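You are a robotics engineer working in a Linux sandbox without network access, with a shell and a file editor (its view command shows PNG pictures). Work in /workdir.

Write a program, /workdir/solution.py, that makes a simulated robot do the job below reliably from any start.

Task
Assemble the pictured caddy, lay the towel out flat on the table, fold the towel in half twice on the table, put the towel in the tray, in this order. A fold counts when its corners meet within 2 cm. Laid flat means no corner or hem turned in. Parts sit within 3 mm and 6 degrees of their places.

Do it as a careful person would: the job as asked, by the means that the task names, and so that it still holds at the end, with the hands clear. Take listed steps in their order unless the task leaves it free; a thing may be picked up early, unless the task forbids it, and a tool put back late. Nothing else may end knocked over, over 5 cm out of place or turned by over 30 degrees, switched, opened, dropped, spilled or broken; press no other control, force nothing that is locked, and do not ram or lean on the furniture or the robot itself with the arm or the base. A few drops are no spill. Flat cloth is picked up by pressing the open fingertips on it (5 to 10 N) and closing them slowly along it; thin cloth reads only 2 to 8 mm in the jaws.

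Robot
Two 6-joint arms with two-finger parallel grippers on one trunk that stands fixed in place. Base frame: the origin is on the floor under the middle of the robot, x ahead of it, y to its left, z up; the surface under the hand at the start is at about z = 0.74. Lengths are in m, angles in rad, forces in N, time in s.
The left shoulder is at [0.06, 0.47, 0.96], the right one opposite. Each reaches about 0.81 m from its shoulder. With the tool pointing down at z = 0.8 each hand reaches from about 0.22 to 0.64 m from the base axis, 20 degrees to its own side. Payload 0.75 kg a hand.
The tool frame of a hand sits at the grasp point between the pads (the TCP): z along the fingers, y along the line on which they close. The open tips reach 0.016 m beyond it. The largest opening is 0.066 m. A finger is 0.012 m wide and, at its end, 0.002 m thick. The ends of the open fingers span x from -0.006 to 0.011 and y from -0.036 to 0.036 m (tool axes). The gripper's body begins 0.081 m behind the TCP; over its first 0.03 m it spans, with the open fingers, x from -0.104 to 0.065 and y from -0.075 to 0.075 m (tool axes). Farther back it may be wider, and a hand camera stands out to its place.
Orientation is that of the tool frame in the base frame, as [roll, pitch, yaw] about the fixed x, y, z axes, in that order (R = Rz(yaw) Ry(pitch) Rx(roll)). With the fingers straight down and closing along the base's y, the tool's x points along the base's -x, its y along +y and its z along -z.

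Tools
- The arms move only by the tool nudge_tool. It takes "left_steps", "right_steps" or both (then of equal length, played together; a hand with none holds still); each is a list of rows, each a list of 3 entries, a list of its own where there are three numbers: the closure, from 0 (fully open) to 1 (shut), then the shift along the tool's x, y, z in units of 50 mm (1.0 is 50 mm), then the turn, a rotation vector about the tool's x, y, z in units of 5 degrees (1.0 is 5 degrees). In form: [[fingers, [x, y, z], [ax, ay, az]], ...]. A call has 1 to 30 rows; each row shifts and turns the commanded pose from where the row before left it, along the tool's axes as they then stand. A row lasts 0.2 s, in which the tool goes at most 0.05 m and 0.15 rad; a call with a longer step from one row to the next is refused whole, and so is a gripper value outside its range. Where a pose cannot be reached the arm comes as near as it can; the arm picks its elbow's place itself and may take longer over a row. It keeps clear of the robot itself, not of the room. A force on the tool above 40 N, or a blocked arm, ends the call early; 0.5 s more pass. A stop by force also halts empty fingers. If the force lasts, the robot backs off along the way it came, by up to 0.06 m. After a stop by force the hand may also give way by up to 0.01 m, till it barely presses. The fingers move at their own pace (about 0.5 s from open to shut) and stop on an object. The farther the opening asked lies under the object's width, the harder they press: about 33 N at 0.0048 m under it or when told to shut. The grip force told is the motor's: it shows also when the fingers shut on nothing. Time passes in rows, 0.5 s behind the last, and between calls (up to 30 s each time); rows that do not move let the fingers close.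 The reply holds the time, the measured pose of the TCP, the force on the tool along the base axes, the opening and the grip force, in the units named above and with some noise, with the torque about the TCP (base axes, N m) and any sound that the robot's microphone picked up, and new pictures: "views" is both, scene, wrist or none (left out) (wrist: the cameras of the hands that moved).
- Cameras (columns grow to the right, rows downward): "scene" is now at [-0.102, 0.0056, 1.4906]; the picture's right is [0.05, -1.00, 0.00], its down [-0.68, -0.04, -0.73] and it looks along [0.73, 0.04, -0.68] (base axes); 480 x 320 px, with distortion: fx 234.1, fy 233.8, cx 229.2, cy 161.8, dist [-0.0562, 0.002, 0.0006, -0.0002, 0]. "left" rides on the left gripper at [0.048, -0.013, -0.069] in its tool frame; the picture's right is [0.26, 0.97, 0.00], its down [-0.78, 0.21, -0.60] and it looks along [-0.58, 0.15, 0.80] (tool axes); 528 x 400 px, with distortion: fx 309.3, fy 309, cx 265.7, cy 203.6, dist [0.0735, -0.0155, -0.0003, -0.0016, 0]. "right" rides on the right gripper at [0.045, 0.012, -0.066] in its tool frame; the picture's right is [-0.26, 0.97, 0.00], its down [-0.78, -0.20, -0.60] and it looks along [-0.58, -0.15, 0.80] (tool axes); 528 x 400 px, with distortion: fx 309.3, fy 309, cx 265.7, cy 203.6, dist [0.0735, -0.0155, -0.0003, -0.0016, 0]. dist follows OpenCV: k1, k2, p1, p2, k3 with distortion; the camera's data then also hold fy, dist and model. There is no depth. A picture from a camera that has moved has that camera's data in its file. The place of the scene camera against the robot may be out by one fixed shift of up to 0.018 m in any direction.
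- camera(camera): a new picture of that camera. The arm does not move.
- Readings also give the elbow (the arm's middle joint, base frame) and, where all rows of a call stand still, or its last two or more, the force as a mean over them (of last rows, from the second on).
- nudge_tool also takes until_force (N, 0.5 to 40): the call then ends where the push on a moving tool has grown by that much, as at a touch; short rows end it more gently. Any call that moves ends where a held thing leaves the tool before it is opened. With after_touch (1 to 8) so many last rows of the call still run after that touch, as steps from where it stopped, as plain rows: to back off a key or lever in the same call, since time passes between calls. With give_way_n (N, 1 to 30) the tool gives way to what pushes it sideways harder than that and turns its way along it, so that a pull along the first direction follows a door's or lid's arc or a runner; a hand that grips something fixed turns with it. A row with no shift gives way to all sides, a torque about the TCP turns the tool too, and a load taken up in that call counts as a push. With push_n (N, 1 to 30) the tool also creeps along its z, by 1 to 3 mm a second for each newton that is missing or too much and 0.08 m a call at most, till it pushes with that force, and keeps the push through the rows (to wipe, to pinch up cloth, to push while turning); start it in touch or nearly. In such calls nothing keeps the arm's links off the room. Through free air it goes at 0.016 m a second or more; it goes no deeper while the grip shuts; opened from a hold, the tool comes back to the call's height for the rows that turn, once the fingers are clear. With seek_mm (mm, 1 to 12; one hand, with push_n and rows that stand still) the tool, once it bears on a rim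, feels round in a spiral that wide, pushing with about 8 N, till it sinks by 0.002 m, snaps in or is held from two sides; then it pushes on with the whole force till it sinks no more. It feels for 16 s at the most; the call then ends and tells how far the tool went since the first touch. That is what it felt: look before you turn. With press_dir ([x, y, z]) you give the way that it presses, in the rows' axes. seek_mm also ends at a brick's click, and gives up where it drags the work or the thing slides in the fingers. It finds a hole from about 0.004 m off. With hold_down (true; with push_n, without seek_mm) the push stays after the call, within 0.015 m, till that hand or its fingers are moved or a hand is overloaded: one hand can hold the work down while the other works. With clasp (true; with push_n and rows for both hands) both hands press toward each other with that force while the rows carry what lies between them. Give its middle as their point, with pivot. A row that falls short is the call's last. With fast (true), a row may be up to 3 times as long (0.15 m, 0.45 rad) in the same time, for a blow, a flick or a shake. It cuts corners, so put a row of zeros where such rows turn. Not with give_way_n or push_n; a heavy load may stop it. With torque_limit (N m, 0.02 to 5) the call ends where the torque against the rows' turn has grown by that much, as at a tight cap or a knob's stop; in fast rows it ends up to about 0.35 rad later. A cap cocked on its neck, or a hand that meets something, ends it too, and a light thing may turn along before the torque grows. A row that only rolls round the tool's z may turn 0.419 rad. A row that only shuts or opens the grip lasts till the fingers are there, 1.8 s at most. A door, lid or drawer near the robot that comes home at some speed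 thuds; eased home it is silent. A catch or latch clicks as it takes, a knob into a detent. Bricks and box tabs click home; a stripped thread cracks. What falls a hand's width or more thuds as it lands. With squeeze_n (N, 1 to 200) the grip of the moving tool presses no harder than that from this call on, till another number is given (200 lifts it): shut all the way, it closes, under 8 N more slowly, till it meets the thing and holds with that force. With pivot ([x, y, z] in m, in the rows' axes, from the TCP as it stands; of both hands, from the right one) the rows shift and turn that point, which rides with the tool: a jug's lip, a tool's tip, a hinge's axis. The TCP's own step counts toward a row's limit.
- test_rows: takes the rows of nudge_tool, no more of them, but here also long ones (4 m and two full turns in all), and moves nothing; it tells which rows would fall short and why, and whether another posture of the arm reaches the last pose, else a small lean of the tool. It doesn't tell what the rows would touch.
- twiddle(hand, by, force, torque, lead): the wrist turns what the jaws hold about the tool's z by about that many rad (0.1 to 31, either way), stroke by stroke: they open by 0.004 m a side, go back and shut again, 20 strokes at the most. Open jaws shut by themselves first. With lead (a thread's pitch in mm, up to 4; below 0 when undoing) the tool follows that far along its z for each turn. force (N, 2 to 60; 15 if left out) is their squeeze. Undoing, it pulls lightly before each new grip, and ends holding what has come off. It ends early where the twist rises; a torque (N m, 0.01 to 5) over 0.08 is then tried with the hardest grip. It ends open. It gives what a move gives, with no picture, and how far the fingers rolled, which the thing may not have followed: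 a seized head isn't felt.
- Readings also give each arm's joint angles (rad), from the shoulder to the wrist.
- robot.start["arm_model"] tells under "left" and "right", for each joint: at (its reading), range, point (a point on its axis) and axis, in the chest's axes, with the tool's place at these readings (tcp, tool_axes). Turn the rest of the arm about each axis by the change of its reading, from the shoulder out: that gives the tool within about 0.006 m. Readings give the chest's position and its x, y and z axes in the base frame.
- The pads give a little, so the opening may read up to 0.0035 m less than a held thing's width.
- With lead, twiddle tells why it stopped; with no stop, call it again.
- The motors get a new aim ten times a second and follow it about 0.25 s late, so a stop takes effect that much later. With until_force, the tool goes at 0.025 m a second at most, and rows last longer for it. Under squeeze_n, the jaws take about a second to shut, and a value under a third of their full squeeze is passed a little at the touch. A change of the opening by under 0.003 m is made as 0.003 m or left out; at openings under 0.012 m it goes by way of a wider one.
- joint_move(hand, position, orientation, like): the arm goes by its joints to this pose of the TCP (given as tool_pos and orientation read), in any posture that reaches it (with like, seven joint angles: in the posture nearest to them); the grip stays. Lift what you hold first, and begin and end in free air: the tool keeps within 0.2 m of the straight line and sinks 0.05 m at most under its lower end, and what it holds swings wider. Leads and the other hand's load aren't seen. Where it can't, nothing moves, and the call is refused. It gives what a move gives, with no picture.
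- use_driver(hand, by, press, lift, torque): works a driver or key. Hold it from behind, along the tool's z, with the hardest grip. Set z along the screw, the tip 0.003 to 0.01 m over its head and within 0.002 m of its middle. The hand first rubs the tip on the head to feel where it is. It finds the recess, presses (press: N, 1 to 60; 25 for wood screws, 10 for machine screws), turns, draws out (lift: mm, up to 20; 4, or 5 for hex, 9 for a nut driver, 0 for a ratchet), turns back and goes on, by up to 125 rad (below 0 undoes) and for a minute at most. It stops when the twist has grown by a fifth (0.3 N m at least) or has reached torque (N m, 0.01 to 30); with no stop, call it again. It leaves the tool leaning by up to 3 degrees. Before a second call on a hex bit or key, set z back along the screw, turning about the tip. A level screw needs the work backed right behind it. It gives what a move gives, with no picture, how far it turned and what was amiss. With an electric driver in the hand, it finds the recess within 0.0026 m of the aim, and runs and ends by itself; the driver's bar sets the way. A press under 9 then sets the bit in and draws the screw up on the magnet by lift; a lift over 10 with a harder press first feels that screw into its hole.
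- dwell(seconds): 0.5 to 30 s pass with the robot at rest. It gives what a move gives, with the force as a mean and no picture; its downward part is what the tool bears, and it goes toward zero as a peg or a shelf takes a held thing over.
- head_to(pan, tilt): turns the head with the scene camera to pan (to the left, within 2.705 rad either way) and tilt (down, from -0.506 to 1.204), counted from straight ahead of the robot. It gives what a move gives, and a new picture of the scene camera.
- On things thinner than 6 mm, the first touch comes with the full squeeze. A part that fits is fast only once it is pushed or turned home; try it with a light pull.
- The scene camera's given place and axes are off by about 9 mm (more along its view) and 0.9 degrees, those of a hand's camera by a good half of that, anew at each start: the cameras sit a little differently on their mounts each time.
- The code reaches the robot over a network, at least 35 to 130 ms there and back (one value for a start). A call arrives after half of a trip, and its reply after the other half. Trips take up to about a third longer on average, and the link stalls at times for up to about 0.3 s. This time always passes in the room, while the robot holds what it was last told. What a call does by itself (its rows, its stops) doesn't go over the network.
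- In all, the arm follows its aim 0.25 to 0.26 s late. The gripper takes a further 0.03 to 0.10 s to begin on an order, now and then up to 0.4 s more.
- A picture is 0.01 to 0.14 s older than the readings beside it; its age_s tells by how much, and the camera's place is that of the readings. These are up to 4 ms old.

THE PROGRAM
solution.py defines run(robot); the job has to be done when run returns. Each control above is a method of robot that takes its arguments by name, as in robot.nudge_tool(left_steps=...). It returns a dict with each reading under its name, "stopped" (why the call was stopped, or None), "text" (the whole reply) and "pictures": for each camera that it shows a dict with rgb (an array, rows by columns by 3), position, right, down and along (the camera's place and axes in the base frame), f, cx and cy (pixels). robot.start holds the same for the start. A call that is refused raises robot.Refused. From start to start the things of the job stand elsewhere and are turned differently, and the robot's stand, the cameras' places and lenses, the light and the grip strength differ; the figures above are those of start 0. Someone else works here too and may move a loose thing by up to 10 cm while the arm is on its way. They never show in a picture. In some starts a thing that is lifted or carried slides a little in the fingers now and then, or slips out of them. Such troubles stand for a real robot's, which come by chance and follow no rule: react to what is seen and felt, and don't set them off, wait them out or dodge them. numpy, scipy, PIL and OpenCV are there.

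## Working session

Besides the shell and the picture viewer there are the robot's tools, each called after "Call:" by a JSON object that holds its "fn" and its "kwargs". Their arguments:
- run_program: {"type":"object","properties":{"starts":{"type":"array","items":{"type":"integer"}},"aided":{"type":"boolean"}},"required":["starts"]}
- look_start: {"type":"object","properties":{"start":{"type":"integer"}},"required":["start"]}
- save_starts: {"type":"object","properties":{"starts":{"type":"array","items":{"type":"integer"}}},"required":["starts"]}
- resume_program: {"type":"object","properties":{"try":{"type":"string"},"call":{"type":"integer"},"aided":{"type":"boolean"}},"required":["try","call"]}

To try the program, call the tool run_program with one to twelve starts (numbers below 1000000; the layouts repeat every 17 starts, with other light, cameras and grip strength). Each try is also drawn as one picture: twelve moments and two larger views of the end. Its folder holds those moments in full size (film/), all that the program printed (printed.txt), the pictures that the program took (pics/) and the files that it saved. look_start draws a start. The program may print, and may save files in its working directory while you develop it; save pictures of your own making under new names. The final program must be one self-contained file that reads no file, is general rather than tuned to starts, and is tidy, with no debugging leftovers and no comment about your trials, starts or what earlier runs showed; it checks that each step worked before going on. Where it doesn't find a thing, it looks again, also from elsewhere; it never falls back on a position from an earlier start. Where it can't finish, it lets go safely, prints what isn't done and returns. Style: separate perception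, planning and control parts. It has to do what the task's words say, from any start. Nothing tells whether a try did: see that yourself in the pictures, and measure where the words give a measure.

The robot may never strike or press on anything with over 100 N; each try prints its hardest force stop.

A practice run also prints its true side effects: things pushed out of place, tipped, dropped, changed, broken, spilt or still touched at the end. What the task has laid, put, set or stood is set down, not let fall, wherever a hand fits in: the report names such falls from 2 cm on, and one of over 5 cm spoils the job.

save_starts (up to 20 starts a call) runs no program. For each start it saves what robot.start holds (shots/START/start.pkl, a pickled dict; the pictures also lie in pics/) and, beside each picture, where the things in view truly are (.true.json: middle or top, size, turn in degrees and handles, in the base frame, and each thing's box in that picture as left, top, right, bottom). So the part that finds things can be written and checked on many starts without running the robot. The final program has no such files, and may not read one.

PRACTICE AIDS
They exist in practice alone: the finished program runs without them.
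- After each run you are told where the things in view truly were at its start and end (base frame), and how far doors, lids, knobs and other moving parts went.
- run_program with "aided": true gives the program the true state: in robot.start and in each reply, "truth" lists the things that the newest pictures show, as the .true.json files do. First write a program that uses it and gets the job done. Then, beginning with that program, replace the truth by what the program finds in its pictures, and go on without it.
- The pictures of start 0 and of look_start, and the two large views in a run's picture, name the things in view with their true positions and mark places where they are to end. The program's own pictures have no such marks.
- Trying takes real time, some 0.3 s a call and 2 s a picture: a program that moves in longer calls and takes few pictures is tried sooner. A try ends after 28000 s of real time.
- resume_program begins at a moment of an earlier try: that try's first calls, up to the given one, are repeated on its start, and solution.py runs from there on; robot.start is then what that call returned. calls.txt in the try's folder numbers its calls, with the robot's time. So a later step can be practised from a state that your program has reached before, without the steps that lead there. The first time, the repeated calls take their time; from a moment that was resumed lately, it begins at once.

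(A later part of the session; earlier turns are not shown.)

```bash
cd /workdir; cat src/00_head.py src/10_geometry.py src/30_planning.py
```

```text
"""Assemble the sink caddy, lay the towel flat, fold it twice and put it in the tray.

The program has five parts: geometry, perception, planning, control and the task itself.
All poses are 4 x 4 matrices in the base frame; lengths are in m, angles in rad.
"""
import collections
import contextlib
import itertools

import cv2
import numpy as np
from scipy.ndimage import gaussian_filter1d, minimum_filter1d
from scipy.spatial.transform import Rotation

TABLE = 0.74        # height of the table top
FINGER_TIP = 0.016  # from the TCP to the ends of the fingers
OPENING = 0.066     # largest opening of a gripper
UP = np.array([0.0, 0.0, 1.0])


class Failure(Exception):
    """A step of the job did not work."""


class Stopped(Failure):
    """A move ended early."""
# ======================================================================================
# Geometry: poses and the kinematics of the arms
# ======================================================================================

def unit(vector):
    vector = np.asarray(vector, float)
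    return vector / np.maximum(np.linalg.norm(vector, axis=-1, keepdims=True), 1e-12)


def length(vector):
    return float(np.linalg.norm(vector))


def wrap(angle, period=2 * np.pi):
    return (angle + period / 2) % period - period / 2


def heading(angle):
    return np.array([np.cos(angle), np.sin(angle), 0.0])


def bearing(vector):
    return float(np.arctan2(vector[1], vector[0]))


def point(xy, z):
    return np.array([xy[0], xy[1], z], float)


def rot_y(angle):
    c, s = np.cos(angle), np.sin(angle)
    return np.array([[c, 0, s], [0, 1, 0], [-s, 0, c]])


def rot_z(angle):
    c, s = np.cos(angle), np.sin(angle)
    return np.array([[c, -s, 0], [s, c, 0], [0, 0, 1]])


def turn(vector):
    return cv2.Rodrigues(np.array(vector, float))[0]


def turn_vector(rotation):
    return cv2.Rodrigues(np.ascontiguousarray(rotation))[0].ravel()


def pose(rotation=np.eye(3), position=(0, 0, 0)):
    matrix = np.eye(4)
    matrix[:3, :3], matrix[:3, 3] = rotation, position
    return matrix


def small_pose(values):
    """The pose for a rotation vector followed by a shift."""
    return pose(turn(values[:3]), values[3:])


def inverse(frame):
    return pose(frame[:3, :3].T, -frame[:3, :3].T @ frame[:3, 3])


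def apply(frame, points):
    return np.asarray(points, float) @ frame[:3, :3].T + frame[:3, 3]


def shifted(frame, shift):
    return pose(frame[:3, :3], frame[:3, 3] + shift)


def separation(a, b):
    """Distance and angle between two poses."""
    return length(a[:3, 3] - b[:3, 3]), length(turn_vector(a[:3, :3].T @ b[:3, :3]))


def blend(a, b, share):
    rotation = a[:3, :3] @ turn(share * turn_vector(a[:3, :3].T @ b[:3, :3]))
    return pose(rotation, a[:3, 3] + share * (b[:3, 3] - a[:3, 3]))


def pointing_down(yaw, lean=0.0, toward=0.0):
    """Tool rotation with the fingers down, closing across the heading `yaw`; the fingers are
    then tipped by `lean` to point toward the heading `toward`."""
    return turn(lean * heading(toward - np.pi / 2)) @ rot_z(yaw) @ np.diag([-1.0, 1.0, -1.0])


UPPER_ARM = np.array([0.06, 0.0, 0.3])
FOREARM = 0.3
WRIST_TO_TCP = 0.1997
JOINT_LOW = np.array([-3.0, -1.78, 0.06, -2.95, -1.78, -2.98])
JOINT_HIGH = np.array([3.0, 1.19, 3.07, 2.95, 2.16, 2.98])
FULL_STRETCH = 0.602  # longest distance from shoulder to wrist that is used


def links(joints):
    """Rotations of the upper arm, forearm and tool; places of the elbow, wrist and TCP."""
    upper = rot_z(joints[0]) @ rot_y(joints[1])
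    fore = upper @ rot_y(joints[2])
    tool = fore @ rot_z(joints[3]) @ rot_y(joints[4]) @ rot_z(joints[5])
    elbow = upper @ UPPER_ARM
    wrist = elbow + FOREARM * fore[:, 2]
    return (upper, fore, tool), (elbow, wrist, wrist + WRIST_TO_TCP * tool[:, 2])


def forward(joints):
    """The tool's pose, seen from the shoulder."""
    rotations, places = links(joints)
    return pose(rotations[2], places[2])


def backward(tool, near=None, stretch=FULL_STRETCH):
    """Joint angles for a tool pose seen from the shoulder, or None if it is too far."""
    wrist = tool[:3, 3] - WRIST_TO_TCP * tool[:3, 2]
    span, upper = length(wrist), length(UPPER_ARM)
    if not 0.12 < span < stretch:
        return None
    waist, slope = bearing(wrist), np.arccos(wrist[2] / span)
    shoulder = (slope - np.arccos((upper**2 + span**2 - FOREARM**2) / (2 * upper * span))
                - np.arctan2(UPPER_ARM[0], UPPER_ARM[2]))
    fore = slope + np.arccos((FOREARM**2 + span**2 - upper**2) / (2 * FOREARM * span))
    m = (rot_z(waist) @ rot_y(fore)).T @ tool[:3, :3]
    joints = np.array([waist, shoulder, fore - shoulder, np.arctan2(m[1, 2], m[0, 2]),
                       np.arccos(np.clip(m[2, 2], -1, 1)), np.arctan2(m[2, 1], -m[2, 0])])
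    if near is None:
        return joints
    flipped = joints * [1, 1, 1, 1, -1, 1] + [0, 0, 0, np.pi, 0, np.pi]
    return near + min((wrap(q - near) for q in (joints, flipped)), key=length)


def joint_axes(joints):
    """Each joint's axis and a point on it, seen from the shoulder."""
    (upper, fore, tool), (elbow, wrist, _) = links(joints)
    axes = [UP, upper[:, 1], upper[:, 1], fore[:, 2], (fore @ rot_z(joints[3]))[:, 1], tool[:, 2]]
    return np.array(axes), np.array([np.zeros(3), np.zeros(3), elbow, wrist, wrist, wrist])


class Unknown:
    """Some numbers that are estimated from pictures, expected within `spread` of zero."""

    def __init__(self, *spread):
        self.spread = np.array(spread, float)
        self.value = np.zeros(len(spread))


class ArmModel:
    """Where an arm's tool and camera truly are for given readings of its joints."""

    def __init__(self, side):
        self.shoulder = pose(position=(0.06, 0.47 if side == "left" else -0.47, 0.96))
        self.offsets = Unknown(0.01, 0.04, 0.04, 0.08, 0.05, 0.05)
        self.stand = Unknown(0.02, 0.02, 0.02, 0.006, 0.006, 0.012)
        self.mount = Unknown(0.01, 0.01, 0.008, 0.006, 0.006, 0.012)
        self.unknowns = [self.offsets, self.stand, self.mount]
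        self.floor = lambda places: TABLE + 0.04  # the heights above which the gripper's body has to stay

    def base(self):
        return self.shoulder @ small_pose(self.stand.value)

    def tool(self, joints):
        return self.base() @ forward(joints + self.offsets.value)

    def solve(self, tool, near=None):
        """Joint readings that bring the tool to this pose, or None if there are none."""
        offsets = self.offsets.value
        joints = backward(inverse(self.base()) @ tool, None if near is None else near + offsets)
        if joints is None:
            return None
        joints = joints - offsets
        usable = ((joints > JOINT_LOW) & (joints < JOINT_HIGH)).all()
        return joints if usable and length(links(joints)[1][1]) < FULL_STRETCH else None
# ======================================================================================
# Planning: postures from which to look and to grasp
# ======================================================================================

def resting_posture(side):
    """Folded back over the arm's own stand, out of the scene camera's view of the work."""
    return np.array([0.45 if side == "left" else -0.6, -0.75, 1.85, 0.0, 1.75, 0.0])


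def gaze(eye_in_tool, eye, target, roll):
    """A tool pose whose camera stands at `eye` and shows the target in the part of its picture
    that the fingers leave free. With roll 0 the fingers close across the base's x axis."""
    sight = unit(eye_in_tool[:3, :3] @ [0.0, -0.33, 1.0])
    start = pointing_down(roll)
    wanted = unit(np.asarray(target) - eye)
    axis = np.cross(start @ sight, wanted)
    rotation = turn(unit(axis) * np.arctan2(length(axis), start @ sight @ wanted)) @ start
    return pose(rotation, eye - rotation @ eye_in_tool[:3, 3])


def clear_of_stand(joints):
    """Whether the fingers and the gripper keep their distance from the plate and the post under the shoulder."""
    x, y, z = apply(forward(joints), [[0, 0, -0.01], [-0.02, 0, -0.125]]).T
    plate = np.hypot(np.maximum(x - 0.067, 0), np.maximum(z + 0.177, 0))
    post = np.hypot(np.maximum(np.hypot(x, y) - 0.04, 0), np.maximum(z + 0.08, 0))
    return (np.minimum(plate, post) > [0.122, 0.157]).all()


def overhead_postures(model, eye_in_tool, target, height):
    """Two postures, rolled as far apart as is easy, that look straight down at a target."""
    postures = [model.solve(gaze(eye_in_tool, point(target, height), target, roll)) for roll in np.arange(-3, 3, 0.2)]
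    postures = sorted((joints for joints in postures if comfortable(joints) and abs(joints[5]) < 1.7), key=lambda joints: joints[5])
    if not postures:
        raise Failure("no posture from which to look down")
    return [postures[0], postures[-1]]


def comfortable(joints):
    """Whether a posture exists and keeps the wrist away from its singular and end positions."""
    return (joints is not None and joints[4] > 0.3 and abs(joints[3]) < 1.5 and abs(joints[5]) < 2.7
            and (joints[2] < 1.7 or clear_of_stand(joints)))


def survey_postures(model, eye_in_tool, targets, low, high, count):
    """Postures, as different as can be, that look at the targets from within a box."""
    random = np.random.default_rng(0)
    found = []
    for attempt in range(1500):
        which = attempt % len(targets)
        eye = random.uniform(low, high)
        sight = targets[which] - eye
        tool = gaze(eye_in_tool, eye, targets[which], random.uniform(-2.4, 2.4))
        joints = model.solve(tool)
        steep = -sight[2] > 0.6 * length(sight)
        if comfortable(joints) and abs(joints[5]) < 1.7 and steep and tool[2, 2] < -0.5:
            found.append((which, joints))
    chosen = []
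    for turn_number in range(count):
        options = [q for which, q in found if which == turn_number % len(targets)] or [q for _, q in found]
        if not options:
            raise Failure("no posture from which to look")
        weights = np.array([1.5, 1.5, 1.5, 1.0, 1.0, 0.6])
        chosen.append(max(options, key=lambda q: min((length((q - c) * weights) for c in chosen), default=0)))
    return chosen


def shortest_tour(start, postures):
    """The postures in an order that always goes on to the nearest."""
    postures, tour = list(postures), [start]
    while postures:
        tour.append(postures.pop(int(np.argmin([length(q - tour[-1]) for q in postures]))))
    return tour[1:]


FINGER_ENDS = np.array([[-0.003, 0, FINGER_TIP], [0.009, 0, FINGER_TIP]])
HOUSING = np.array([[x, y, z] for x in (-0.104, 0.065) for y in (-0.075, 0.075) for z in (-0.081, -0.111)])


def fingertips(tool):
    """The place between the fingertips, at the height of their lowest end."""
    ends = apply(tool, FINGER_ENDS)
    return point(ends.mean(0), ends[:, 2].min())


def clears(model, tool):
    """Whether the gripper's body stays above what stands on the table."""
    corners = apply(tool, HOUSING)
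    return (corners[:, 2] > model.floor(corners)).all()


def stretch(joints):
    return length(links(joints)[1][1])


def upright_yaw(tool):
    """The yaw that the tool has once its fingers are swung straight down."""
    axis = np.cross(tool[:3, 2], -UP)
    return bearing(-turn(unit(axis) * np.arctan2(length(axis), -tool[2, 2])) @ tool[:3, 0])


def pinch_pose(model, options, z=TABLE, tilt=0.0, sweep=0.0, like=None, least_lean=-0.75):
    """The easiest pose with the fingertips on the level z, for one of the options (cost, place,
    heading from the outer to the inner finger). `tilt` lowers the outer finger, `sweep` is
    the way that the hand goes as it shuts; the yaw stays within a quarter turn of `like`."""
    found = []
    for cost, place, axis in options:
        for yaw, lean in itertools.product((axis + np.pi / 2, axis - np.pi / 2), np.arange(least_lean, 0.96, 0.05)):
            if like is not None and abs(wrap(yaw - like)) > np.pi / 2:
                continue
            tool = standing(point(place, z), turn(-tilt * heading(axis + np.pi / 2)) @ pointing_down(yaw, lean, yaw))
            joints = model.solve(tool)
            if comfortable(joints) and clears(model, tool) and all(
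                    comfortable(model.solve(shifted(tool, shift))) for shift in (0.04 * UP, sweep * heading(axis))):
                found.append((cost + abs(lean) + 0.15 * abs(joints[5]) + 12 * max(0, stretch(joints) - 0.57), tool))
    if not found:
        raise Failure("a place on the towel is out of reach")
    return min(found, key=lambda entry: entry[0])[1]


def standing(place, rotation):
    """The tool pose that has the fingertips at a place."""
    return pose(rotation, place - fingertips(pose(rotation)))


def backed_off(model, tool, distance):
    """A posture from which the hand's camera sees the place of the fingertips of a pose."""
    for back in (distance, 0.75 * distance, 0.5 * distance):
        joints = model.solve(tool @ pose(position=(back / 3, 0, -back)))
        if comfortable(joints):
            return joints
    return model.solve(shifted(tool, 0.04 * UP))


def swerves(axis, widest):
    """Headings round a wanted one, each with a cost that grows with its distance from it."""
    return [(2 * abs(swerve), axis + swerve) for swerve in widest * np.linspace(-1, 1, 9)]


def reaching(model, place, rotation, near=None, relaxed=0.585):
    """A posture with the fingertips at a place, for which the tool leans outward from the given
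    rotation no more than it takes to keep the wrist within `relaxed` of the shoulder. Near the
    table the hand also turns its slim side down."""
    outward, posture = bearing(place - model.shoulder[:3, 3]), None
    spare = np.clip(wrap(outward - upright_yaw(pose(rotation))), -0.6, 0.6)
    for lean in np.arange(0, 1.9, 0.02):
        tools = (standing(place, turn(lean * heading(outward - np.pi / 2)) @ rot_z(share * spare) @ rotation)
                 for share in np.linspace(0, 1, 7))
        tool = next((tool for tool in tools if clears(model, tool)), None)
        joints = None if tool is None else model.solve(tool, near)
        if joints is not None and joints[4] > 0.2:
            posture = joints
            if stretch(joints) < relaxed:
                break
    return posture
```

```bash
cd /workdir; cat src/40_control.py src/42_cloth.py src/50_task.py
```

```text
# ======================================================================================
# Control: moving the soft arms exactly, gripping, taking pictures
# ======================================================================================

ROW_TIME = 0.2
FRICTION = np.array([3.3, 17.0, 9.0, 3.5, 4.3, 4.5]) * 1e-3    # how far each joint trails its command
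COMPLIANCE = np.array([2.1, 2.4, 1.1, 3.5, 3.5, 3.5]) * 1e-3   # rad that a joint gives per N m


def sag(joints, force):
    """How far the joints give under the arm's weight and a force on the tool."""
    axes, pivots = joint_axes(joints)
    (_, _, tool), (elbow, wrist, tcp) = links(joints)
    loads = [(elbow / 2, -11.0 * UP, 2), ((elbow + wrist) / 2, -12.4 * UP, 3),
             (wrist + 0.08 * tool[:, 2], -11.0 * UP, 6), (tcp, force, 6)]
    torques = np.zeros(6)
    for place, load, carried_by in loads:
        torques[:carried_by] += (np.cross(place - pivots, load) * axes).sum(1)[:carried_by]
    return COMPLIANCE * torques


class Motion:
    """A planned run of one arm: for each row the joint angles, opening and force of pressing."""

    def __init__(self, arm):
        self.arm = arm
        self.steps = [(arm.joints, arm.opening, arm.press)]

    @property
    def tool(self):
        return self.arm.model.tool(self.steps[-1][0])

    def add(self, path, opening=None, press=None):
        _, old_opening, old_press = self.steps[-1]
        opening = old_opening if opening is None else opening
        press = old_press if press is None else press
        for share, joints in zip(np.linspace(0, 1, len(path) + 1)[1:], path):
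            self.steps.append((joints, old_opening + share * (opening - old_opening),
                               old_press + share * (press - old_press)))
        return self

    def rows_to(self, target, speed):
        distance, angle = separation(self.tool, target)
        return max(1, int(np.ceil(max(distance / speed, angle / 0.6) / ROW_TIME)))

    def line(self, target, speed=0.15, rows=None, **changes):
        """Goes on to a pose along a straight line."""
        start, path = self.tool, [self.steps[-1][0]]
        rows = rows or self.rows_to(target, speed)
        for share in np.linspace(0, 1, rows + 1)[1:]:
            joints = self.arm.model.solve(blend(start, target, share), path[-1])
            if joints is None:
                raise Failure(f"the {self.arm.side} arm cannot reach {target[:3, 3].round(2)}")
            path.append(joints)
        return self.add(path[1:], **changes)

    def shift(self, shift, speed=0.15, **options):
        return self.line(shifted(self.tool, shift), speed, **options)

    def swing(self, joints, speed=0.2, **changes):
        """Goes on to a posture by turning all joints evenly."""
        start = self.steps[-1][0]
        tools = [forward(q) for q in np.linspace(start, joints, 9)]
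        distance, angle = np.sum([separation(a, b) for a, b in zip(tools, tools[1:])], 0)
        rows = int(np.ceil(max(distance / speed, angle / 0.6, np.abs(joints - start).max() / 0.9, 0.01) / ROW_TIME))
        return self.add(np.linspace(start, joints, rows + 1)[1:], **changes)

    def reach(self, place, rotation, near=None, **options):
        joints = reaching(self.arm.model, place, rotation, near, **options)
        if joints is None:
            raise Failure(f"the {self.arm.side} arm cannot reach {place.round(2)}")
        return joints

    def turn_to(self, place, rotation):
        """The angle through which the tool turns on its way to a place."""
        return separation(self.tool, self.arm.model.tool(self.reach(place, rotation)))[1]

    def carry(self, place, rows, rotation):
        """Takes the fingertips straight to a place and the tool as near to a rotation as it gets there."""
        start, end, path = self.tool, self.arm.model.tool(self.reach(place, rotation)), [self.steps[-1][0]]
        for share in np.linspace(0, 1, rows + 1)[1:]:
            between = fingertips(start) + share * (place - fingertips(start))
            path.append(self.reach(between, blend(start, end, share)[:3, :3], path[-1], relaxed=FULL_STRETCH))
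        return self.add(path[1:])

    def goto(self, tool, speed=0.25, **changes):
        """Swings to the posture for a pose."""
        joints = self.arm.model.solve(tool)
        if joints is None:
            raise Failure(f"the {self.arm.side} arm cannot reach {tool[:3, 3].round(2)}")
        return self.swing(joints, speed, **changes)

    def wait(self, rows, **changes):
        return self.add([self.steps[-1][0]] * rows, **changes)

    def commands(self):
        """Poses to command, which lead the planned ones by the joints' friction and sag."""
        commands = []
        for (before, _, _), (joints, opening, press) in zip(self.steps, self.steps[1:]):
            loaded = sag(joints, press * UP)
            effort = joints - before + np.clip(sag(joints, 0 * UP) - loaded, -5e-4, 5e-4)
            lead = FRICTION * np.clip(effort / 5e-4, -1, 1)
            commands.append((self.arm.model.shoulder @ forward(joints + lead - loaded), opening))
        return commands


class Arm:
    """One arm with its gripper and camera."""

    def __init__(self, rig, side):
        self.rig, self.side = rig, side
        self.model = ArmModel(side)
        self.camera = Camera(rig.reading["pictures"][side], self.model, self.joints, self.width)
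        self.opening, self.press = OPENING, 0.0
        self.command = None

    def read(self, name):
        return np.array(self.rig.reading[f"{self.side}_{name}"], float)

    @property
    def joints(self):
        stated = pose(Rotation.from_euler("xyz", self.read("orientation")).as_matrix(), self.read("tool_pos"))
        angles = self.read("joint angles")[[0, 1, 3, 4, 5, 6]]
        if self.side == "left":
            angles *= [-1, 1, 1, -1, 1, -1]
        exact = backward(inverse(self.model.shoulder) @ stated, angles, 0.605)
        return angles if exact is None or np.abs(exact - angles).max() > 0.05 else exact

    @property
    def tool(self):
        return self.model.tool(self.joints)

    @property
    def width(self):
        return float(self.read("grip_width"))

    @property
    def tips(self):
        return fingertips(self.tool)

    @property
    def holds(self):
        return self.opening == 0 and self.width > 0.001

    def plan(self):
        return Motion(self)

    def take_over(self):
        """Makes the commanded pose known by commanding the pose at which the arm stands."""
        joints = self.joints
        self.command = self.model.shoulder @ forward(joints - sag(joints, 0 * UP))
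        angles = Rotation.from_matrix(self.command[:3, :3]).as_euler("xyz")
        self.rig.call("joint_move", hand=self.side, position=self.command[:3, 3].tolist(),
                      orientation=angles.tolist(), like=self.read("joint angles").tolist())

    def row(self, command, opening):
        step = inverse(self.command) @ command
        rotation = turn_vector(step[:3, :3])
        self.command = self.command @ pose(turn(rotation), step[:3, 3])
        return [float(np.clip(1 - opening / OPENING, 0, 1)), (step[:3, 3] / 0.05).tolist(),
                (rotation / np.radians(5)).tolist()]

    def settle(self, target, tolerance=0.0007):
        """Corrects what is left of the way to a pose."""
        for _ in range(3):
            distance, angle = separation(self.tool, target)
            if distance < tolerance and angle < 15 * tolerance:
                return
            self.rig.play(self.plan().line(target, 0.05))

    def land(self, target):
        """Comes straight down to a pose again and again, each time allowing for the last miss, till it is met."""
        aim = target
        for _ in range(4):
            error = (self.tool - target)[:3, 3] * [1, 1, 0]
            if length(error) < 0.0006:
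                return
            aim = shifted(aim, -error)
            self.rig.play(self.plan().shift(0.005 * UP, rows=2).line(shifted(aim, 0.005 * UP), rows=2).line(aim, rows=3))

    def view(self, picture):
        return View(self.camera, picture, self.joints, self.width)

    def look(self):
        return self.view(self.rig.call("camera", camera=self.side)["pictures"][self.side])


class Rig:
    """The robot: both arms and the scene camera."""

    def __init__(self, robot):
        self.robot = robot
        self.reading = dict(robot.start)
        self.camera = Camera(self.reading["pictures"]["scene"])
        self.left, self.right = Arm(self, "left"), Arm(self, "right")

    def call(self, tool, **arguments):
        try:
            reply = getattr(self.robot, tool)(**arguments)
        except self.robot.Refused as refusal:
            raise Failure(f"{tool} was refused: {refusal}") from refusal
        self.reading.update(reply)
        return reply

    def look(self):
        return View(self.camera, self.call("camera", camera="scene")["pictures"]["scene"])

    def aim_head(self):
        self.camera = Camera(self.call("head_to", pan=0.0, tilt=0.85)["pictures"]["scene"])

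    def grip(self, arms, opening, rows, **options):
        """Opens or shuts the fingers evenly over some rows, while the arms keep still."""
        steps = {}
        for arm in arms:
            openings = np.linspace(max(arm.opening, arm.width), opening, rows + 1)[1:].clip(0, OPENING)
            steps[f"{arm.side}_steps"] = [[1 - float(each) / OPENING, [0, 0, 0], [0, 0, 0]] for each in openings]
            arm.opening = opening
        if self.call("nudge_tool", **steps, **options)["stopped"]:
            self.call("nudge_tool", **{side: own[-1:] for side, own in steps.items()}, **options)
            for arm in arms:
                arm.command, arm.press = None, 0.0

    def play(self, *motions, look=False, **options):
        """Runs the motions of one or both arms together; with `look`, returns their views."""
        count = max(len(motion.steps) for motion in motions)
        tracks = []
        for motion in motions:
            if motion.arm.command is None:
                motion.arm.take_over()
            commands = motion.wait(count + 1 - len(motion.steps)).commands()
            tracks.append(commands[:-1] + commands[-2:-1] * 2 + commands[-1:])
        rows = {motion.arm: [] for motion in motions}
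        for aims in zip(*tracks):
            starts = [arm.command for arm in rows]
            gaps = np.array([separation(start, aim) for start, (aim, _) in zip(starts, aims)])
            parts = max(1, int(np.ceil((gaps / [0.049, 0.147]).max() / (3 if options.get("fast") else 1))))
            for part in range(1, parts + 1):
                for arm, start, (aim, opening) in zip(rows, starts, aims):
                    rows[arm].append(arm.row(blend(start, aim, part / parts), opening))
        for motion in motions:
            _, motion.arm.opening, motion.arm.press = motion.steps[-1]
        total = len(rows[motions[0].arm])
        for first in range(0, total, 30):
            steps = {f"{arm.side}_steps": own[first:first + 30] for arm, own in rows.items()}
            if look and first + 30 >= total:
                options["views"] = "wrist"
            reply = self.call("nudge_tool", **steps, **options)
            if reply["stopped"] or "out of reach" in reply["text"]:
                for arm in rows:
                    arm.command, arm.press = None, 0.0
                raise Stopped(f"a move ended early: {reply['stopped'] or 'it fell short'}")
        return [arm.view(reply["pictures"][arm.side]) for arm in rows] if look else None
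# ======================================================================================
# Control: handling cloth
# ======================================================================================

PINCH_FORCE = 7.0
FRICTION_READING = 4.5  # what the joints' friction adds to the reading of a downward push


def press_down(rig, poses, opening, force=PINCH_FORCE):
    """Sets the fingers of some arms down at their poses, till each bears on the table with a force."""
    motions = []
    for arm, tool in poses.items():
        motion = arm.plan().line(shifted(tool, 0.025 * UP), opening=opening).line(shifted(tool, 0.002 * UP), 0.04)
        motions.append(motion.wait(1, press=force + 3).wait(1))
    for _ in range(4):
        rig.play(*motions)
        missing = {motion.arm: force + FRICTION_READING - motion.arm.read("mean force")[2] for motion in motions}
        motions = [arm.plan().wait(1, press=arm.press + 0.7 * lack).wait(1) for arm, lack in missing.items() if lack > 1.5]
        if not motions:
            return


def sweeping(arm, tool, opening, press):
    """A motion that shuts the fingers of a tilted hand so that the higher one stays where it presses
    on the cloth, while the lower one sweeps over the table and turns the edge up against it."""
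    side, tilt = np.sign(tool[2, 1]), abs(tool[2, 1])
    arm.opening = width = arm.width
    start, motion = arm.tool, arm.plan().wait(1, press=press)
    pivot, axis = apply(start, [0, side * width / 2, FINGER_TIP]), unit(np.cross(side * tool[:3, 1], UP))
    for gap in np.linspace(width, 0, int(width / 0.005) + 2)[1:]:
        more = tilt * opening * (1 / max(gap, opening / 2) - 1 / max(width, opening / 2))
        rotation = turn(more * axis) @ start[:3, :3]
        motion.line(pose(rotation, pivot - rotation @ [0, side * gap / 2, FINGER_TIP]), rows=1, opening=gap)
    return motion


def pinch(rig, poses, opening):
    """Presses the open fingers of some arms down astride an edge of the cloth, shuts them slowly
    and eases off. Cloth that slides on the fingers meanwhile ends a call, which is then taken up again."""
    press_down(rig, poses, opening)
    presses = {arm: arm.press for arm in poses}
    for _ in range(4):
        with contextlib.suppress(Stopped):
            if sweeps := [sweeping(arm, tool, opening, presses[arm]) for arm, tool in poses.items() if arm.width > 0.012]:
                rig.play(*sweeps)
            break
    rig.grip(list(poses), 0.0, 1)
    lifted = {arm: shifted(arm.tool, 0.012 * UP) for arm in poses}
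    for _ in range(2):
        with contextlib.suppress(Stopped):
            return rig.play(*[arm.plan().wait(1, press=0).line(tool, 0.06) for arm, tool in lifted.items()])


def carry(rig, routes, speed=0.15, rotations=None, rows=None, **options):
    """Takes the fingertips of some arms through their routes' places, in step. `rotations` lists
    for an arm the tool's rotation at each place, and `rows` the length of each leg. Fails if cloth
    is lost on the way."""
    motions, holding = [arm.plan() for arm in routes], [arm for arm in routes if arm.holds]
    for leg, places in enumerate(zip(*routes.values())):
        wanted = [rotations[arm][leg] if rotations else pointing_down(upright_yaw(arm.tool)) for arm in routes]
        seconds = max(max(length(place - fingertips(motion.tool)) / speed, motion.turn_to(place, rotation) / 0.7)
                      for motion, place, rotation in zip(motions, places, wanted))
        for motion, place, rotation in zip(motions, places, wanted):
            motion.carry(place, rows[leg] if rows else int(seconds / ROW_TIME) + 1, rotation)
    views = rig.play(*motions, **options)
    if not all(arm.holds for arm in holding):
        raise Failure("the towel slipped out of the fingers")
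    return views


def release(rig, arms, opening=0.03):
    """Opens the fingers and draws them up."""
    rig.grip(arms, opening, 1)
    carry(rig, {arm: [arm.tips + 0.06 * UP] for arm in arms}, rotations={arm: [arm.tool[:3, :3]] for arm in arms})


def drag(rig, paths, rotations):
    """Slides cloth over what it lies on, with the shut fingers of some arms pressed on it.
    The paths list a place for each row."""
    starts = {arm: arm.model.tool(arm.plan().reach(path[0], rotations[arm])) for arm, path in paths.items()}
    rig.play(*[arm.plan().goto(shifted(tool, 0.05 * UP), opening=0.0) for arm, tool in starts.items()])
    press_down(rig, starts, 0.0, 4.0)
    motions = []
    for arm, path in paths.items():
        motion, sunk = arm.plan(), arm.tips[2] - path[0][2]
        for place in path[1:]:
            joints = reaching(arm.model, place + sunk * UP, rotations[arm], motion.steps[-1][0])
            motion.add([motion.steps[-1][0] if joints is None else joints])
        motions.append(motion.wait(1, press=0))
    rig.play(*motions)
    release(rig, list(paths), 0.0)
    rig.grip(list(paths), OPENING, 1)
# ======================================================================================
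# The task: getting to know the robot and the table
# ======================================================================================

class Workplace:
    """What is known about the table, and the means to learn it."""

    def __init__(self, rig):
        self.rig = rig
        self.tray = self.near_edge = self.left_edge = self.leaflet = None
        rig.left.model.floor = rig.right.model.floor = self.floor

    def rest(self, *arms, **changes):
        away = [arm for arm in arms if np.abs(arm.joints - resting_posture(arm.side)).max() > 0.1]
        if away:
            self.rig.play(*[arm.plan().swing(resting_posture(arm.side), 0.3, **changes) for arm in away])

    def bare(self, places, margin=0.004):
        """Whether these places lie on the table, and by a margin beside the tray."""
        points = np.concatenate([places[..., :2], np.full((*places.shape[:-1], 1), TABLE)], -1)
        near, left, tray = (apply(inverse(body.pose()), points) for body in (self.near_edge, self.left_edge, self.tray))
        beside = (np.abs(tray[..., :2]) > TRAY_SIZE[:2] / 2 + margin).any(-1)
        return (near[..., 0] < -0.004) & (left[..., 0] < -0.004) & beside

    def floor(self, places):
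        """The heights that are safely above the table and the tray."""
        over_tray = (np.abs(apply(inverse(self.tray.pose()), places)[..., :2]) < TRAY_SIZE[:2] / 2 + 0.05).all(-1)
        return TABLE + (TRAY_SIZE[2] + 0.004 if over_tray.any() else 0.012)

    def survey(self, arm, targets, low, high, count):
        postures = survey_postures(arm.model, arm.camera.pose(), targets, low, high, count)
        views = [self.rig.play(arm.plan().swing(q), look=True)[0] for q in shortest_tour(arm.joints, postures)]
        self.rest(arm)
        return views

    def calibrate(self):
        """Learns the errors of both arms and all cameras from pictures of the fingers, the tray
        and the table's edges."""
        rig, fingers = self.rig, []
        rig.aim_head()
        for arm in (rig.left, rig.right):
            view = arm.look()
            fingers += [Finger(view, 1), Finger(view, -1)]
            fit([view], fingers[-2:], [40, 30, 20, 12, 6, 4, 3], calibrate=[arm.model.mount])
        self.rest(rig.left, rig.right)
        overview = rig.look()
        tray = spot_tray([overview])
        near, left = spot_table_edges([overview])
        middle, corner = tray.place, np.array([near.place[0] + 0.05, left.place[1] - 0.05, TABLE])
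        views = self.survey(rig.left, [middle + [0, 0.03, 0], corner, middle + [-0.08, 0.08, 0]],
                            (0.22, middle[1] + 0.05, 0.99), (0.6, 0.45, 1.2), 9)
        views += self.survey(rig.right, [middle, middle + [-0.08, -0.25, 0], middle + [-0.05, -0.12, 0]],
                             (0.25, middle[1] - 0.45, 0.99), (0.6, middle[1] + 0.05, 1.2), 9)
        models = rig.left.model, rig.right.model
        unknowns = [unknown for model in models for unknown in model.unknowns]
        fit(views, [tray], [48, 40, 28], calibrate=[u for model in models for u in (model.offsets, model.stand)])
        fit(views, [tray] + fingers, [18, 10, 6], calibrate=unknowns)
        near, left = spot_table_edges(views)
        fit(views, [tray, near, left] + fingers, [14, 9, 6, 4, 3, 2, 2], calibrate=unknowns)
        landmarks = [body.fixed() for body in (tray, near, left)]
        scan([overview], landmarks, rig.camera.mount, 20)
        fit([overview], landmarks, [3, 2, 2], calibrate=[rig.camera.mount])
        self.tray, self.near_edge, self.left_edge = tray, near, left
        self.leaflet = spot_leaflet(overview)
        return views
```

```bash
cd /workdir; cat src/52_caddy.py src/34_grasps.py
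```

```text
# ======================================================================================
# The task: the caddy
# ======================================================================================

TRACKED = (1e-5, 1e-5, 0.05, 0.004, 0.004, 0.0005)    # how far a thing may lie from where it was last seen
STANDING = (1e-5, 1e-5, 0.03, 0.003, 0.003, 1e-5)     # the same for one that stands on a known level
RELEASED = (0.06, 0.06, 0.04, 0.003, 0.003, 0.002)    # for a part that was let go
IN_HAND = (0.04, 0.08, 0.03, 0.003, 0.001, 0.002)     # and for a part between the fingers
CLEAR = 0.07  # the least clarity of a body that is truly there


class Assembly:
    """Puts the parts into the caddy with the right hand. The parts that sit are the caddy's cargo,
    the others have bodies of their own."""

    def __init__(self, place):
        self.place, self.rig, self.arm = place, place.rig, place.rig.right
        self.caddy = self.fixtures = self.load = self.taken_at = None
        self.bodies, self.last_at, self.tries, self.misses = {}, {}, collections.Counter(), {}

    def others(self, without=None):
        return [body for body in [*self.caddy.group(), *self.fixtures, *self.bodies.values()] if body is not without]

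    def hints(self, part):
        """Poses at or under which a part that has been handled may be."""
        if part not in self.last_at:
            return []
        return [self.last_at[part]] + [self.caddy.pose() @ part.seat] * (part in self.tries)

    def survey(self, swerve=0.0):
        """Finds the caddy and all parts, from above."""
        self.place.rest(self.arm, opening=OPENING)
        overview, middle = self.rig.look(), np.array([0.52, self.place.tray.place[1] - 0.28])
        views = [overview]
        for x, side in ((0.35, 1), (0.49, 1), (0.63, 1), (0.63, -1), (0.49, -1), (0.35, -1)):
            target = np.array([x, middle[1] + 0.04 * side, TABLE])
            tool = gaze(self.arm.camera.pose(), target + [-0.1 - 0.3 * (x - 0.35), 0.08 * side, 0.29], target, swerve)
            views += self.rig.play(self.arm.plan().goto(tool), look=True)
        self.fixtures = [self.place.tray, self.place.leaflet]
        finder = PartFinder(views, self.fixtures, self.place.bare, middle, 0.36)
        self.fixtures.append(finder.board())
        self.caddy = finder.caddy(self.caddy)
        self.bodies = {part: finder.part(part.shape, self.hints(part)) for part in (PARTS[1], PARTS[2], PARTS[0], PARTS[3])
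                       if part.shape not in self.caddy.cargo}

    def go(self, tool, opening=None, look=False):
        """Takes the hand, with its load, low over the things on the table to a pose."""
        arm, joints = self.arm, self.arm.model.solve(tool)
        if joints is None:
            raise Failure("a place by the caddy is out of reach")
        up, over = Room(arm.model, self.others()).route(arm.joints, joints, self.bulk(opening))
        motion = arm.plan().line(arm.model.tool(up), 0.1).swing(over, opening=opening).line(tool, 0.1)
        return self.rig.play(motion, look=look)

    def bulk(self, opening=None):
        """Points all over the gripper and its load, in the tool frame."""
        points = gripper_points(max(self.arm.width, opening or 0))
        return np.vstack([points, apply(self.load.pose(), filled(self.load.shape.points))]) if self.load else points

    def look_from(self, postures):
        return [self.go(self.arm.model.tool(joints), OPENING, look=True)[0] for joints in shortest_tour(self.arm.joints, postures)]

    def look_round(self, middle):
        """Close views of a place from three sides."""
        low, high = point(middle - [0.13, 0.12, 0], TABLE + 0.21), point(middle + [0.12, 0.12, 0], TABLE + 0.23)
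        return self.look_from(survey_postures(self.arm.model, self.arm.camera.pose(), [middle], low, high, 3))

    def examine(self, part):
        """Finds a part anew, from close by."""
        body = self.bodies[part]
        views = self.look_round(body.middle)
        finder = PartFinder(views, self.others(body), self.place.bare, body.middle, 0.1)
        self.bodies[part] = finder.part(part.shape, [body.pose()])

    def track(self, part, views, spread):
        """Brings the pose of a part up to date."""
        body = self.bodies[part]
        body = self.bodies[part] = above_table(refine(views, body, self.others(body), 40, spread))
        if body.clarity < CLEAR:
            raise Failure(f"the {part.name} is not where it was expected")
        return body

    def behind(self, tool):
        for back in (0.07, 0.055, 0.04):
            if comfortable(self.arm.model.solve(moved := tool @ pose(position=(back / 4, 0, -back)))):
                return moved
        return shifted(tool, 0.03 * UP)

    def pick_up(self, part, hold, frame):
        arm, before = self.arm, self.bodies[part].pose()
        views = self.go(self.behind(frame @ inverse(hold.frame)), hold.opening, look=True)
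        change = self.track(part, views, TRACKED).pose() @ inverse(before)
        rotation, grip = change[:3, :3] @ frame[:3, :3], hold.height * UP
        if part.is_round and before[2, 2] > 0.9:
            rotation = frame[:3, :3]
        tool = pose(rotation, apply(change @ before, grip) - rotation @ grip) @ inverse(hold.frame)
        self.last_at[part] = change @ before
        self.rig.play(arm.plan().line(tool @ pose(position=(0, 0, -0.03)), 0.1).line(tool, 0.05))
        arm.settle(tool, 0.0015)
        if separation(arm.tool, tool)[0] > 0.005:
            raise Failure(f"the fingers do not get down to the {part.name}")
        self.rig.grip([arm], 0.0, 4)
        if abs(arm.width + 0.0015 - hold.width) > 0.005:
            raise Failure(f"the {part.name} was not caught")
        self.load, self.taken_at = Body(part.shape, hold.frame, held=True), arm.tool
        del self.bodies[part]
        self.rig.play(arm.plan().shift(0.015 * UP, 0.06))

    def check_load(self, part, views):
        """Measures how the part lies in the fingers."""
        near, far = (refine(views, self.load, [], 60, widening * np.array(IN_HAND)) for widening in (1, 2.5))
        self.load = far if far.clarity > 1.15 * near.clarity else near
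        if self.load.clarity < 1.5 * CLEAR:
            raise Failure(f"the {part.name} has slipped in the fingers")

    def tool_for(self, part, frame):
        """The tool pose, near the present one, that has the load at a twin of a pose."""
        spin = bearing((inverse(frame) @ self.arm.tool @ self.load.pose())[:3, 0])
        spin = spin if part.is_round else np.round(spin / np.pi) * np.pi
        return frame @ pose(rot_z(spin)) @ inverse(self.load.pose())

    def beside(self, goal):
        """A pose next to the one that has the load at a goal, from which the hand's camera sees
        the caddy past the load."""
        room, bulk = Room(self.arm.model, self.others()), self.bulk()
        for height, across in itertools.product(np.arange(0.04, 0.13, 0.015), (0.55, -0.6, 0.3, -0.3, 0.0)):
            tool = shifted(goal, (TABLE + height - goal[2, 3]) * UP) @ inverse(self.load.pose())
            camera = tool @ self.arm.camera.pose()
            toward, sight = self.caddy.middle - camera[:3, 3], camera[:3, :3] @ [across, -0.42, 1.0]
            tool = shifted(tool, toward - sight * toward[2] / sight[2])
            if comfortable(self.arm.model.solve(tool)) and room.clearance(apply(tool, bulk)) > 0.01:
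                return tool
        return shifted(goal, 0.07 * UP) @ inverse(self.load.pose())

    def insert(self, part, goal):
        """Sets the load into its seat."""
        arm, before = self.arm, self.caddy
        views = self.go(self.beside(goal), look=True)
        self.check_load(part, views)
        self.caddy = refine(views, before, [self.load, *self.bodies.values()], 25, STANDING)
        if self.caddy.clarity < CLEAR or length(self.caddy.middle - before.middle) > 0.006:
            raise Failure("the caddy is not where it was seen")
        goal = shifted(self.caddy.pose() @ inverse(before.pose()) @ goal, -self.misses.get(part, 0 * UP))
        above, *frames = part.way_in(goal, (goal - arm.model.shoulder)[:3, 3])
        self.check_load(part, self.go(self.tool_for(part, above), look=True))
        arm.settle(self.tool_for(part, above), 0.0008)
        motion = arm.plan()
        for frame in frames:
            tool = self.tool_for(part, frame)
            motion.line(tool, rows=max(3, motion.rows_to(tool, 0.03))).wait(1)
        self.rig.play(motion)
        if part.is_tight:
            arm.settle(tool, 0.0015)
        else:
            arm.land(tool)
        if arm.tool[2, 3] - tool[2, 3] > 0.005:
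            raise Failure(f"the {part.name} does not go into its seat")

    def set_down(self, tool):
        self.go(shifted(tool, 0.012 * UP))
        self.rig.play(self.arm.plan().line(tool, 0.03))

    def set_free(self, part, hold):
        """Opens the fingers, backs off and looks."""
        arm, tool = self.arm, self.arm.tool
        self.last_at[part] = tool @ self.load.pose()
        self.bodies[part], self.load = Body(part.shape, self.last_at[part]), None
        self.rig.grip([arm], hold.opening, 4)
        motion = arm.plan().line(tool @ pose(position=(0, 0, -0.03)), 0.06).line(self.behind(tool), 0.1)
        return self.rig.play(motion, look=True)

    def inspect(self, part):
        """Measures how a part has come to rest in the caddy, and counts it as cargo if it sits well.
        Where no rim guides it, its offset is measured from straight above, and the next try allows for it."""
        views = self.look_round(self.caddy.middle + 0.02 * UP)
        for _ in range(2):
            body = self.track(part, views, RELEASED)
            self.caddy = refine(views, self.caddy, self.bodies.values(), 25, STANDING)
        frame = inverse(self.caddy.pose()) @ body.pose()
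        offset, tilt, spin = part.misplacement(frame)
        seated = abs(offset[2]) < 0.004 and tilt < 0.06
        if seated and not part.is_tight:
            frame = part.seat @ pose(rot_z(spin), offset * [1, 1, 0])
            views = self.look_from(overhead_postures(self.arm.model, self.arm.camera.pose(), body.middle, TABLE + 0.21))
            self.bodies[part] = Body(part.shape, self.caddy.pose() @ frame)
            body = self.track(part, views, STANDING)
            self.caddy = refine(views, self.caddy, self.bodies.values(), 25, STANDING)
            frame = inverse(self.caddy.pose()) @ body.pose()
            offset, _, spin = part.misplacement(frame)
            miss = np.clip(self.caddy.pose()[:3, :3] @ offset, -0.002, 0.002) * [1, 1, 0]
            self.misses[part] = self.misses.get(part, 0 * UP) + 0.5 * miss
        allowed = 0.0035 if part.is_tight else min(0.0027, 0.0017 + 0.0002 * self.tries[part])
        if seated and length(offset[:2]) < allowed and abs(spin) < 0.07:
            self.caddy.cargo[part.shape] = frame
            del self.bodies[part]

    def choose(self, part):
        """A transfer that takes a part to its seat or else to a place from where it can be taken
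        there, and whether it is the first. Only if it has to be, the fingers brush other things."""
        body, goal = self.bodies[part], self.caddy.pose() @ part.seat
        spots = [body.middle[:2] * [0, 1] + [x, y] for y in np.arange(0, -0.3, -0.04) for x in (0.5, 0.44)]
        for margin in (0.002, -0.004):
            room = Room(self.arm.model, self.others(body), margin)
            if transfer := room.transfer(part, body.pose(), goal):
                return *transfer, True
            if transfer := room.stopover(part, body.pose(), goal, spots):
                return *transfer, False
        raise Failure(f"the {part.name} is out of reach")

    def move(self, part):
        """Takes a part one stage toward its seat."""
        if self.bodies[part].pose()[2, 2] < 0.95 or self.bodies[part].clarity < 1.3 * CLEAR:
            self.examine(part)
        if min(self.bodies[part].clarity, self.caddy.clarity) < CLEAR:
            raise Failure(f"the {part.name} or the caddy was not found")
        hold, start, end, direct = self.choose(part)
        self.pick_up(part, hold, start)
        if direct:
            self.tries[part] += 1
            self.insert(part, end)
            self.set_free(part, hold)
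            self.inspect(part)
        else:
            self.check_load(part, self.go(shifted(end @ inverse(hold.frame), 0.02 * UP), look=True))
            self.set_down(self.tool_for(part, end))
            self.track(part, self.set_free(part, hold), Body.FREE)

    def put_back(self):
        """Sets whatever the hand holds down where it was taken, and raises the hand."""
        arm = self.arm
        if self.load:
            with contextlib.suppress(Failure):
                self.rig.call("dwell", seconds=0.5)
                if arm.width > 0.02:
                    self.set_down(self.taken_at)
            part = next(part for part in PARTS if part.shape is self.load.shape)
            self.last_at[part], self.load = arm.tool @ self.load.pose(), None
        self.rig.grip([arm], min(OPENING, max(arm.opening, arm.width + 0.015)), 4)
        raised = Room(arm.model, []).raised(arm.joints, gripper_points(OPENING), TABLE + 0.12)
        self.rig.play(arm.plan().line(arm.model.tool(raised), 0.1))

    def assemble(self):
        """Puts in the parts in the leaflet's order. After any trouble it looks at everything anew."""
        lost = True
        for part in PARTS:
            for attempt in range(12):
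                try:
                    if lost:
                        self.put_back()
                        self.survey(0.5 * (attempt > 0) * (-1)**attempt)
                    lost = False
                    self.move(part)
                except Failure as failure:
                    lost = True
                    report(failure)
                if self.caddy and part.shape in self.caddy.cargo:
                    break
            else:
                raise Failure(f"the {part.name} could not be put in its place")
        self.put_back()
        self.place.rest(self.arm, opening=OPENING)
# ======================================================================================
# Planning: how to hold, carry and set down the parts of the caddy
# ======================================================================================

# A part's pose in the tool frame, the height on it at which it is gripped, its width there, and
# how far the fingers open to take it and to let it go.
Hold = collections.namedtuple("Hold", "cost frame height width opening")


class Part:
    """A part of the caddy. Its `seat` is given in the caddy's frame, and lies `sunk` below the
    rim round it. Each of its `grips` is a height on it and its width there."""

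    def __init__(self, name, shape, seat, sunk, grips, is_round=False, is_tight=False):
        self.name, self.shape, self.seat, self.sunk = name, shape, pose(position=seat), sunk
        self.grips, self.is_round, self.is_tight = grips, is_round, is_tight

    def twins(self, frame):
        """The poses in which the part looks as it does at this one."""
        return [frame @ pose(rot_z(spin)) for spin in np.linspace(0, 2 * np.pi, 24 if self.is_round else 2, endpoint=False)]

    def holds(self):
        """The ways to hold it, cheapest first. The hand's camera sees more of a part that leans away from it."""
        pitches = np.arange(-2.2, 2.21, 0.1) if self.is_round else np.arange(-0.5, 0.51, 0.1)
        holds = []
        for (height, width), pitch, (spare, cost) in itertools.product(self.grips, pitches, ((0.022, 0.0), (0.011, 0.3))):
            rotation = rot_y(-pitch) @ pointing_down(0.0)
            frame = pose(rotation, [0.003, 0, FINGER_TIP - GRIP_DEPTH] - height * rotation[:, 2])
            holds.append(Hold(cost + abs(pitch) * (1.0 if pitch > 0 else 2.0), frame, height, width, min(OPENING, width + spare)))
        return sorted(holds, key=lambda hold: hold.cost)

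    def way_in(self, goal, outward):
        """The part's poses on its way into its seat. Into a tight one it comes down tipped and a
        little short, slides outward till its low corner meets the rim, and is levelled there."""
        above = (self.sunk + 0.005) * UP
        if not self.is_tight:
            return [shifted(goal, above), goal]
        way = max((goal[:3, :3] @ unit([x, y, 0]) for x in (1, -1) for y in (1, -1)), key=outward.dot)
        corner = max(apply(goal, self.shape.points * [1, 1, 0]), key=way.dot)
        tip = turn(0.17 * np.cross(UP, way))
        tipped, low = pose(tip, corner - tip @ corner) @ goal, 0.0025 * UP
        return [shifted(tipped, shift) for shift in (above - 0.0045 * way, low - 0.0045 * way, low + 0.003 * way)] + [
            shifted(goal, 0.002 * way - 0.001 * UP)]

    def misplacement(self, frame):
        """The offset, tilt and spin of the part against its seat, for a pose in the caddy's frame."""
        frame = inverse(self.seat) @ frame
        offset = apply(frame, self.shape.middle) - self.shape.middle
        spin = 0.0 if self.is_round else wrap(bearing(frame[:3, 0]), np.pi)
        return offset, np.arccos(np.clip(frame[2, 2], -1, 1)), spin


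GRIP_DEPTH = 0.008  # how far the fingertips reach past the place at which they grip
PARTS = [Part("soap grid", GRID, (WELL_X, 0, CADDY_FLOOR), CADDY_TOP - CADDY_FLOOR, [(0.019, 0.056)], is_tight=True),
         Part("cup", CUP, (RING_X, 0, CADDY_FLOOR), CADDY_TOP - CADDY_FLOOR, [(0.038, 0.052)], is_round=True, is_tight=True),
         Part("soap", SOAP, (WELL_X, 0, CADDY_FLOOR + 0.02), 0.0, [(0.018, 0.044)]),
         Part("brush", BRUSH, (RING_X, 0, CADDY_FLOOR + 0.0037), 0.047, [(0.07, 0.026), (0.026, 0.038)], is_round=True)]
FACES = np.array([np.cos(rise) * heading(way) + np.sin(rise) * UP
                  for rise in (0, 0.47) for way in np.arange(16) * np.pi / 8] + [UP, -UP])


def gripper_points(opening):
    """Points all over the gripper, in the tool frame."""
    fingers = [[x, side * (opening / 2 + y), FINGER_TIP - up] for side in (1, -1)
               for up in (0, 0.008, 0.017, 0.028, 0.04, 0.055, 0.075)
               for x in np.linspace(-0.003 - 0.35 * up, 0.01 + 0.2 * up, 3) for y in (0, 0.003 + 0.42 * up)]
    body = itertools.product(np.linspace(-0.104, 0.065, 7), np.linspace(-0.075, 0.075, 6), [-0.081])
    wrist = [circle(0.06, z)[::4] for z in (-0.15, -0.2)]
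    return np.vstack([fingers, list(body), HOUSING, *wrist])


class Room:
    """The free space over the table and between some bodies. The gripper keeps a `margin` from them."""

    def __init__(self, model, bodies, margin=0.002):
        self.model, self.margin, self.blocks = model, margin, []
        for body in bodies:
            frame = body.pose()
            normals = FACES @ frame[:3, :3].T
            for solid in body.shape.solids:
                self.blocks.append((normals, (filled(solid) @ FACES.T).max(0) + normals @ frame[:3, 3]))

    def clearance(self, points):
        gaps = [(points @ normals.T - limits).max(1).min() for normals, limits in self.blocks]
        return min([points[:, 2].min() - TABLE + self.margin, *gaps])

    def effort(self, tool, points):
        """How awkward it is to bring the gripper to a pose; infinite if it can't be done."""
        if abs(tool[2, 1]) > 0.35 or tool[2, 2] > -0.3:
            return np.inf
        joints = self.model.solve(tool)
        if not comfortable(joints) or self.model.solve(shifted(tool, 0.03 * UP)) is None:
            return np.inf
        clearance = min(self.clearance(apply(tool, points - [0, 0, back])) for back in (0, 0.025))
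        if clearance < self.margin:
            return np.inf
        return (0.1 * abs(joints[5]) + 0.2 * abs(joints[3]) + 1.5 * abs(tool[2, 1]) + 15 * max(0, stretch(joints) - 0.57)
                + 100 * max(0, 0.007 - clearance))

    def easiest(self, frames, hold):
        """The least effort for holding a part at one of some poses, and that pose."""
        points, to_tool = np.vstack([gripper_points(hold.opening), gripper_points(hold.width)]), inverse(hold.frame)
        return min(((self.effort(frame @ to_tool, points), frame) for frame in frames), key=lambda entry: entry[0])

    def transfer(self, part, start, goal):
        """The easiest way to take a part from one pose to another: the hold, and the twins of the two
        poses that go with it. None if there is no way. A block is righted by the fingers as they shut."""
        rolls = [0] if part.is_round else [0, -0.07, 0.07, -0.15, 0.15, -0.3, 0.3]
        pivot = pose(position=part.grips[0][0] * UP)
        starts = [twin @ pivot @ pose(turn([roll, 0, 0])) @ inverse(pivot) for twin in part.twins(start) for roll in rolls]
        least, best = np.inf, None
        for hold in part.holds():
            if hold.cost < least:
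                taking, taken = self.easiest(starts, hold)
                setting, put = self.easiest(part.twins(goal), hold) if hold.cost + taking < least else (np.inf, None)
                if hold.cost + taking + setting < least:
                    least, best = hold.cost + taking + setting, (hold, taken, put)
        return best

    def stopover(self, part, start, goal, spots):
        """A transfer that lays a part down at one of some spots, from where it can go on to its goal."""
        tilts = [np.pi / 2 + 0.1 * (part.shape is BRUSH)] if part.is_round else [0.0]
        for spot, tilt, yaw in itertools.product(spots, tilts, np.pi + np.array([0, 1, -1, 2, -2, 3, -3]) * np.pi / 6):
            frame = lying(part.shape, spot, rot_z(yaw) @ rot_y(tilt), TABLE)
            swerved = (lying(part.shape, spot, rot_z(yaw + swerve) @ rot_y(tilt), TABLE) for swerve in (-0.15, 0.15))
            if self.clearance(apply(frame, part.shape.points) + 0.03 * UP) > 0.025 and all(
                    self.transfer(part, each, goal) for each in swerved) and (plan := self.transfer(part, start, frame)):
                return plan
        return None

    def raised(self, joints, points, level):
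        """A posture above this one in which the points on the tool are no lower than a level."""
        tool = self.model.tool(joints)
        rise = max(0.0, level - apply(tool, points)[:, 2].min())
        inward = unit((self.model.shoulder - tool)[:3, 3] * [1, 1, 0])
        for drawn_in in np.arange(0, 0.06, 0.005):
            if (lifted := self.model.solve(shifted(tool, rise * UP + drawn_in * inward), joints)) is not None:
                return lifted
        raise Failure("the hand cannot be raised")

    def route(self, start, end, points):
        """Two postures, straight above the given ones, between which the arm can swing freely."""
        for level in TABLE + np.arange(0.03, 0.2, 0.01):
            ends = [self.raised(joints, points, level) for joints in (start, end)]
            if all(self.clearance(apply(self.model.tool(joints), points)) > 0.012 and clear_of_stand(joints)
                   for joints in np.linspace(*ends, 20)[1:-1]):
                break
        return ends
```

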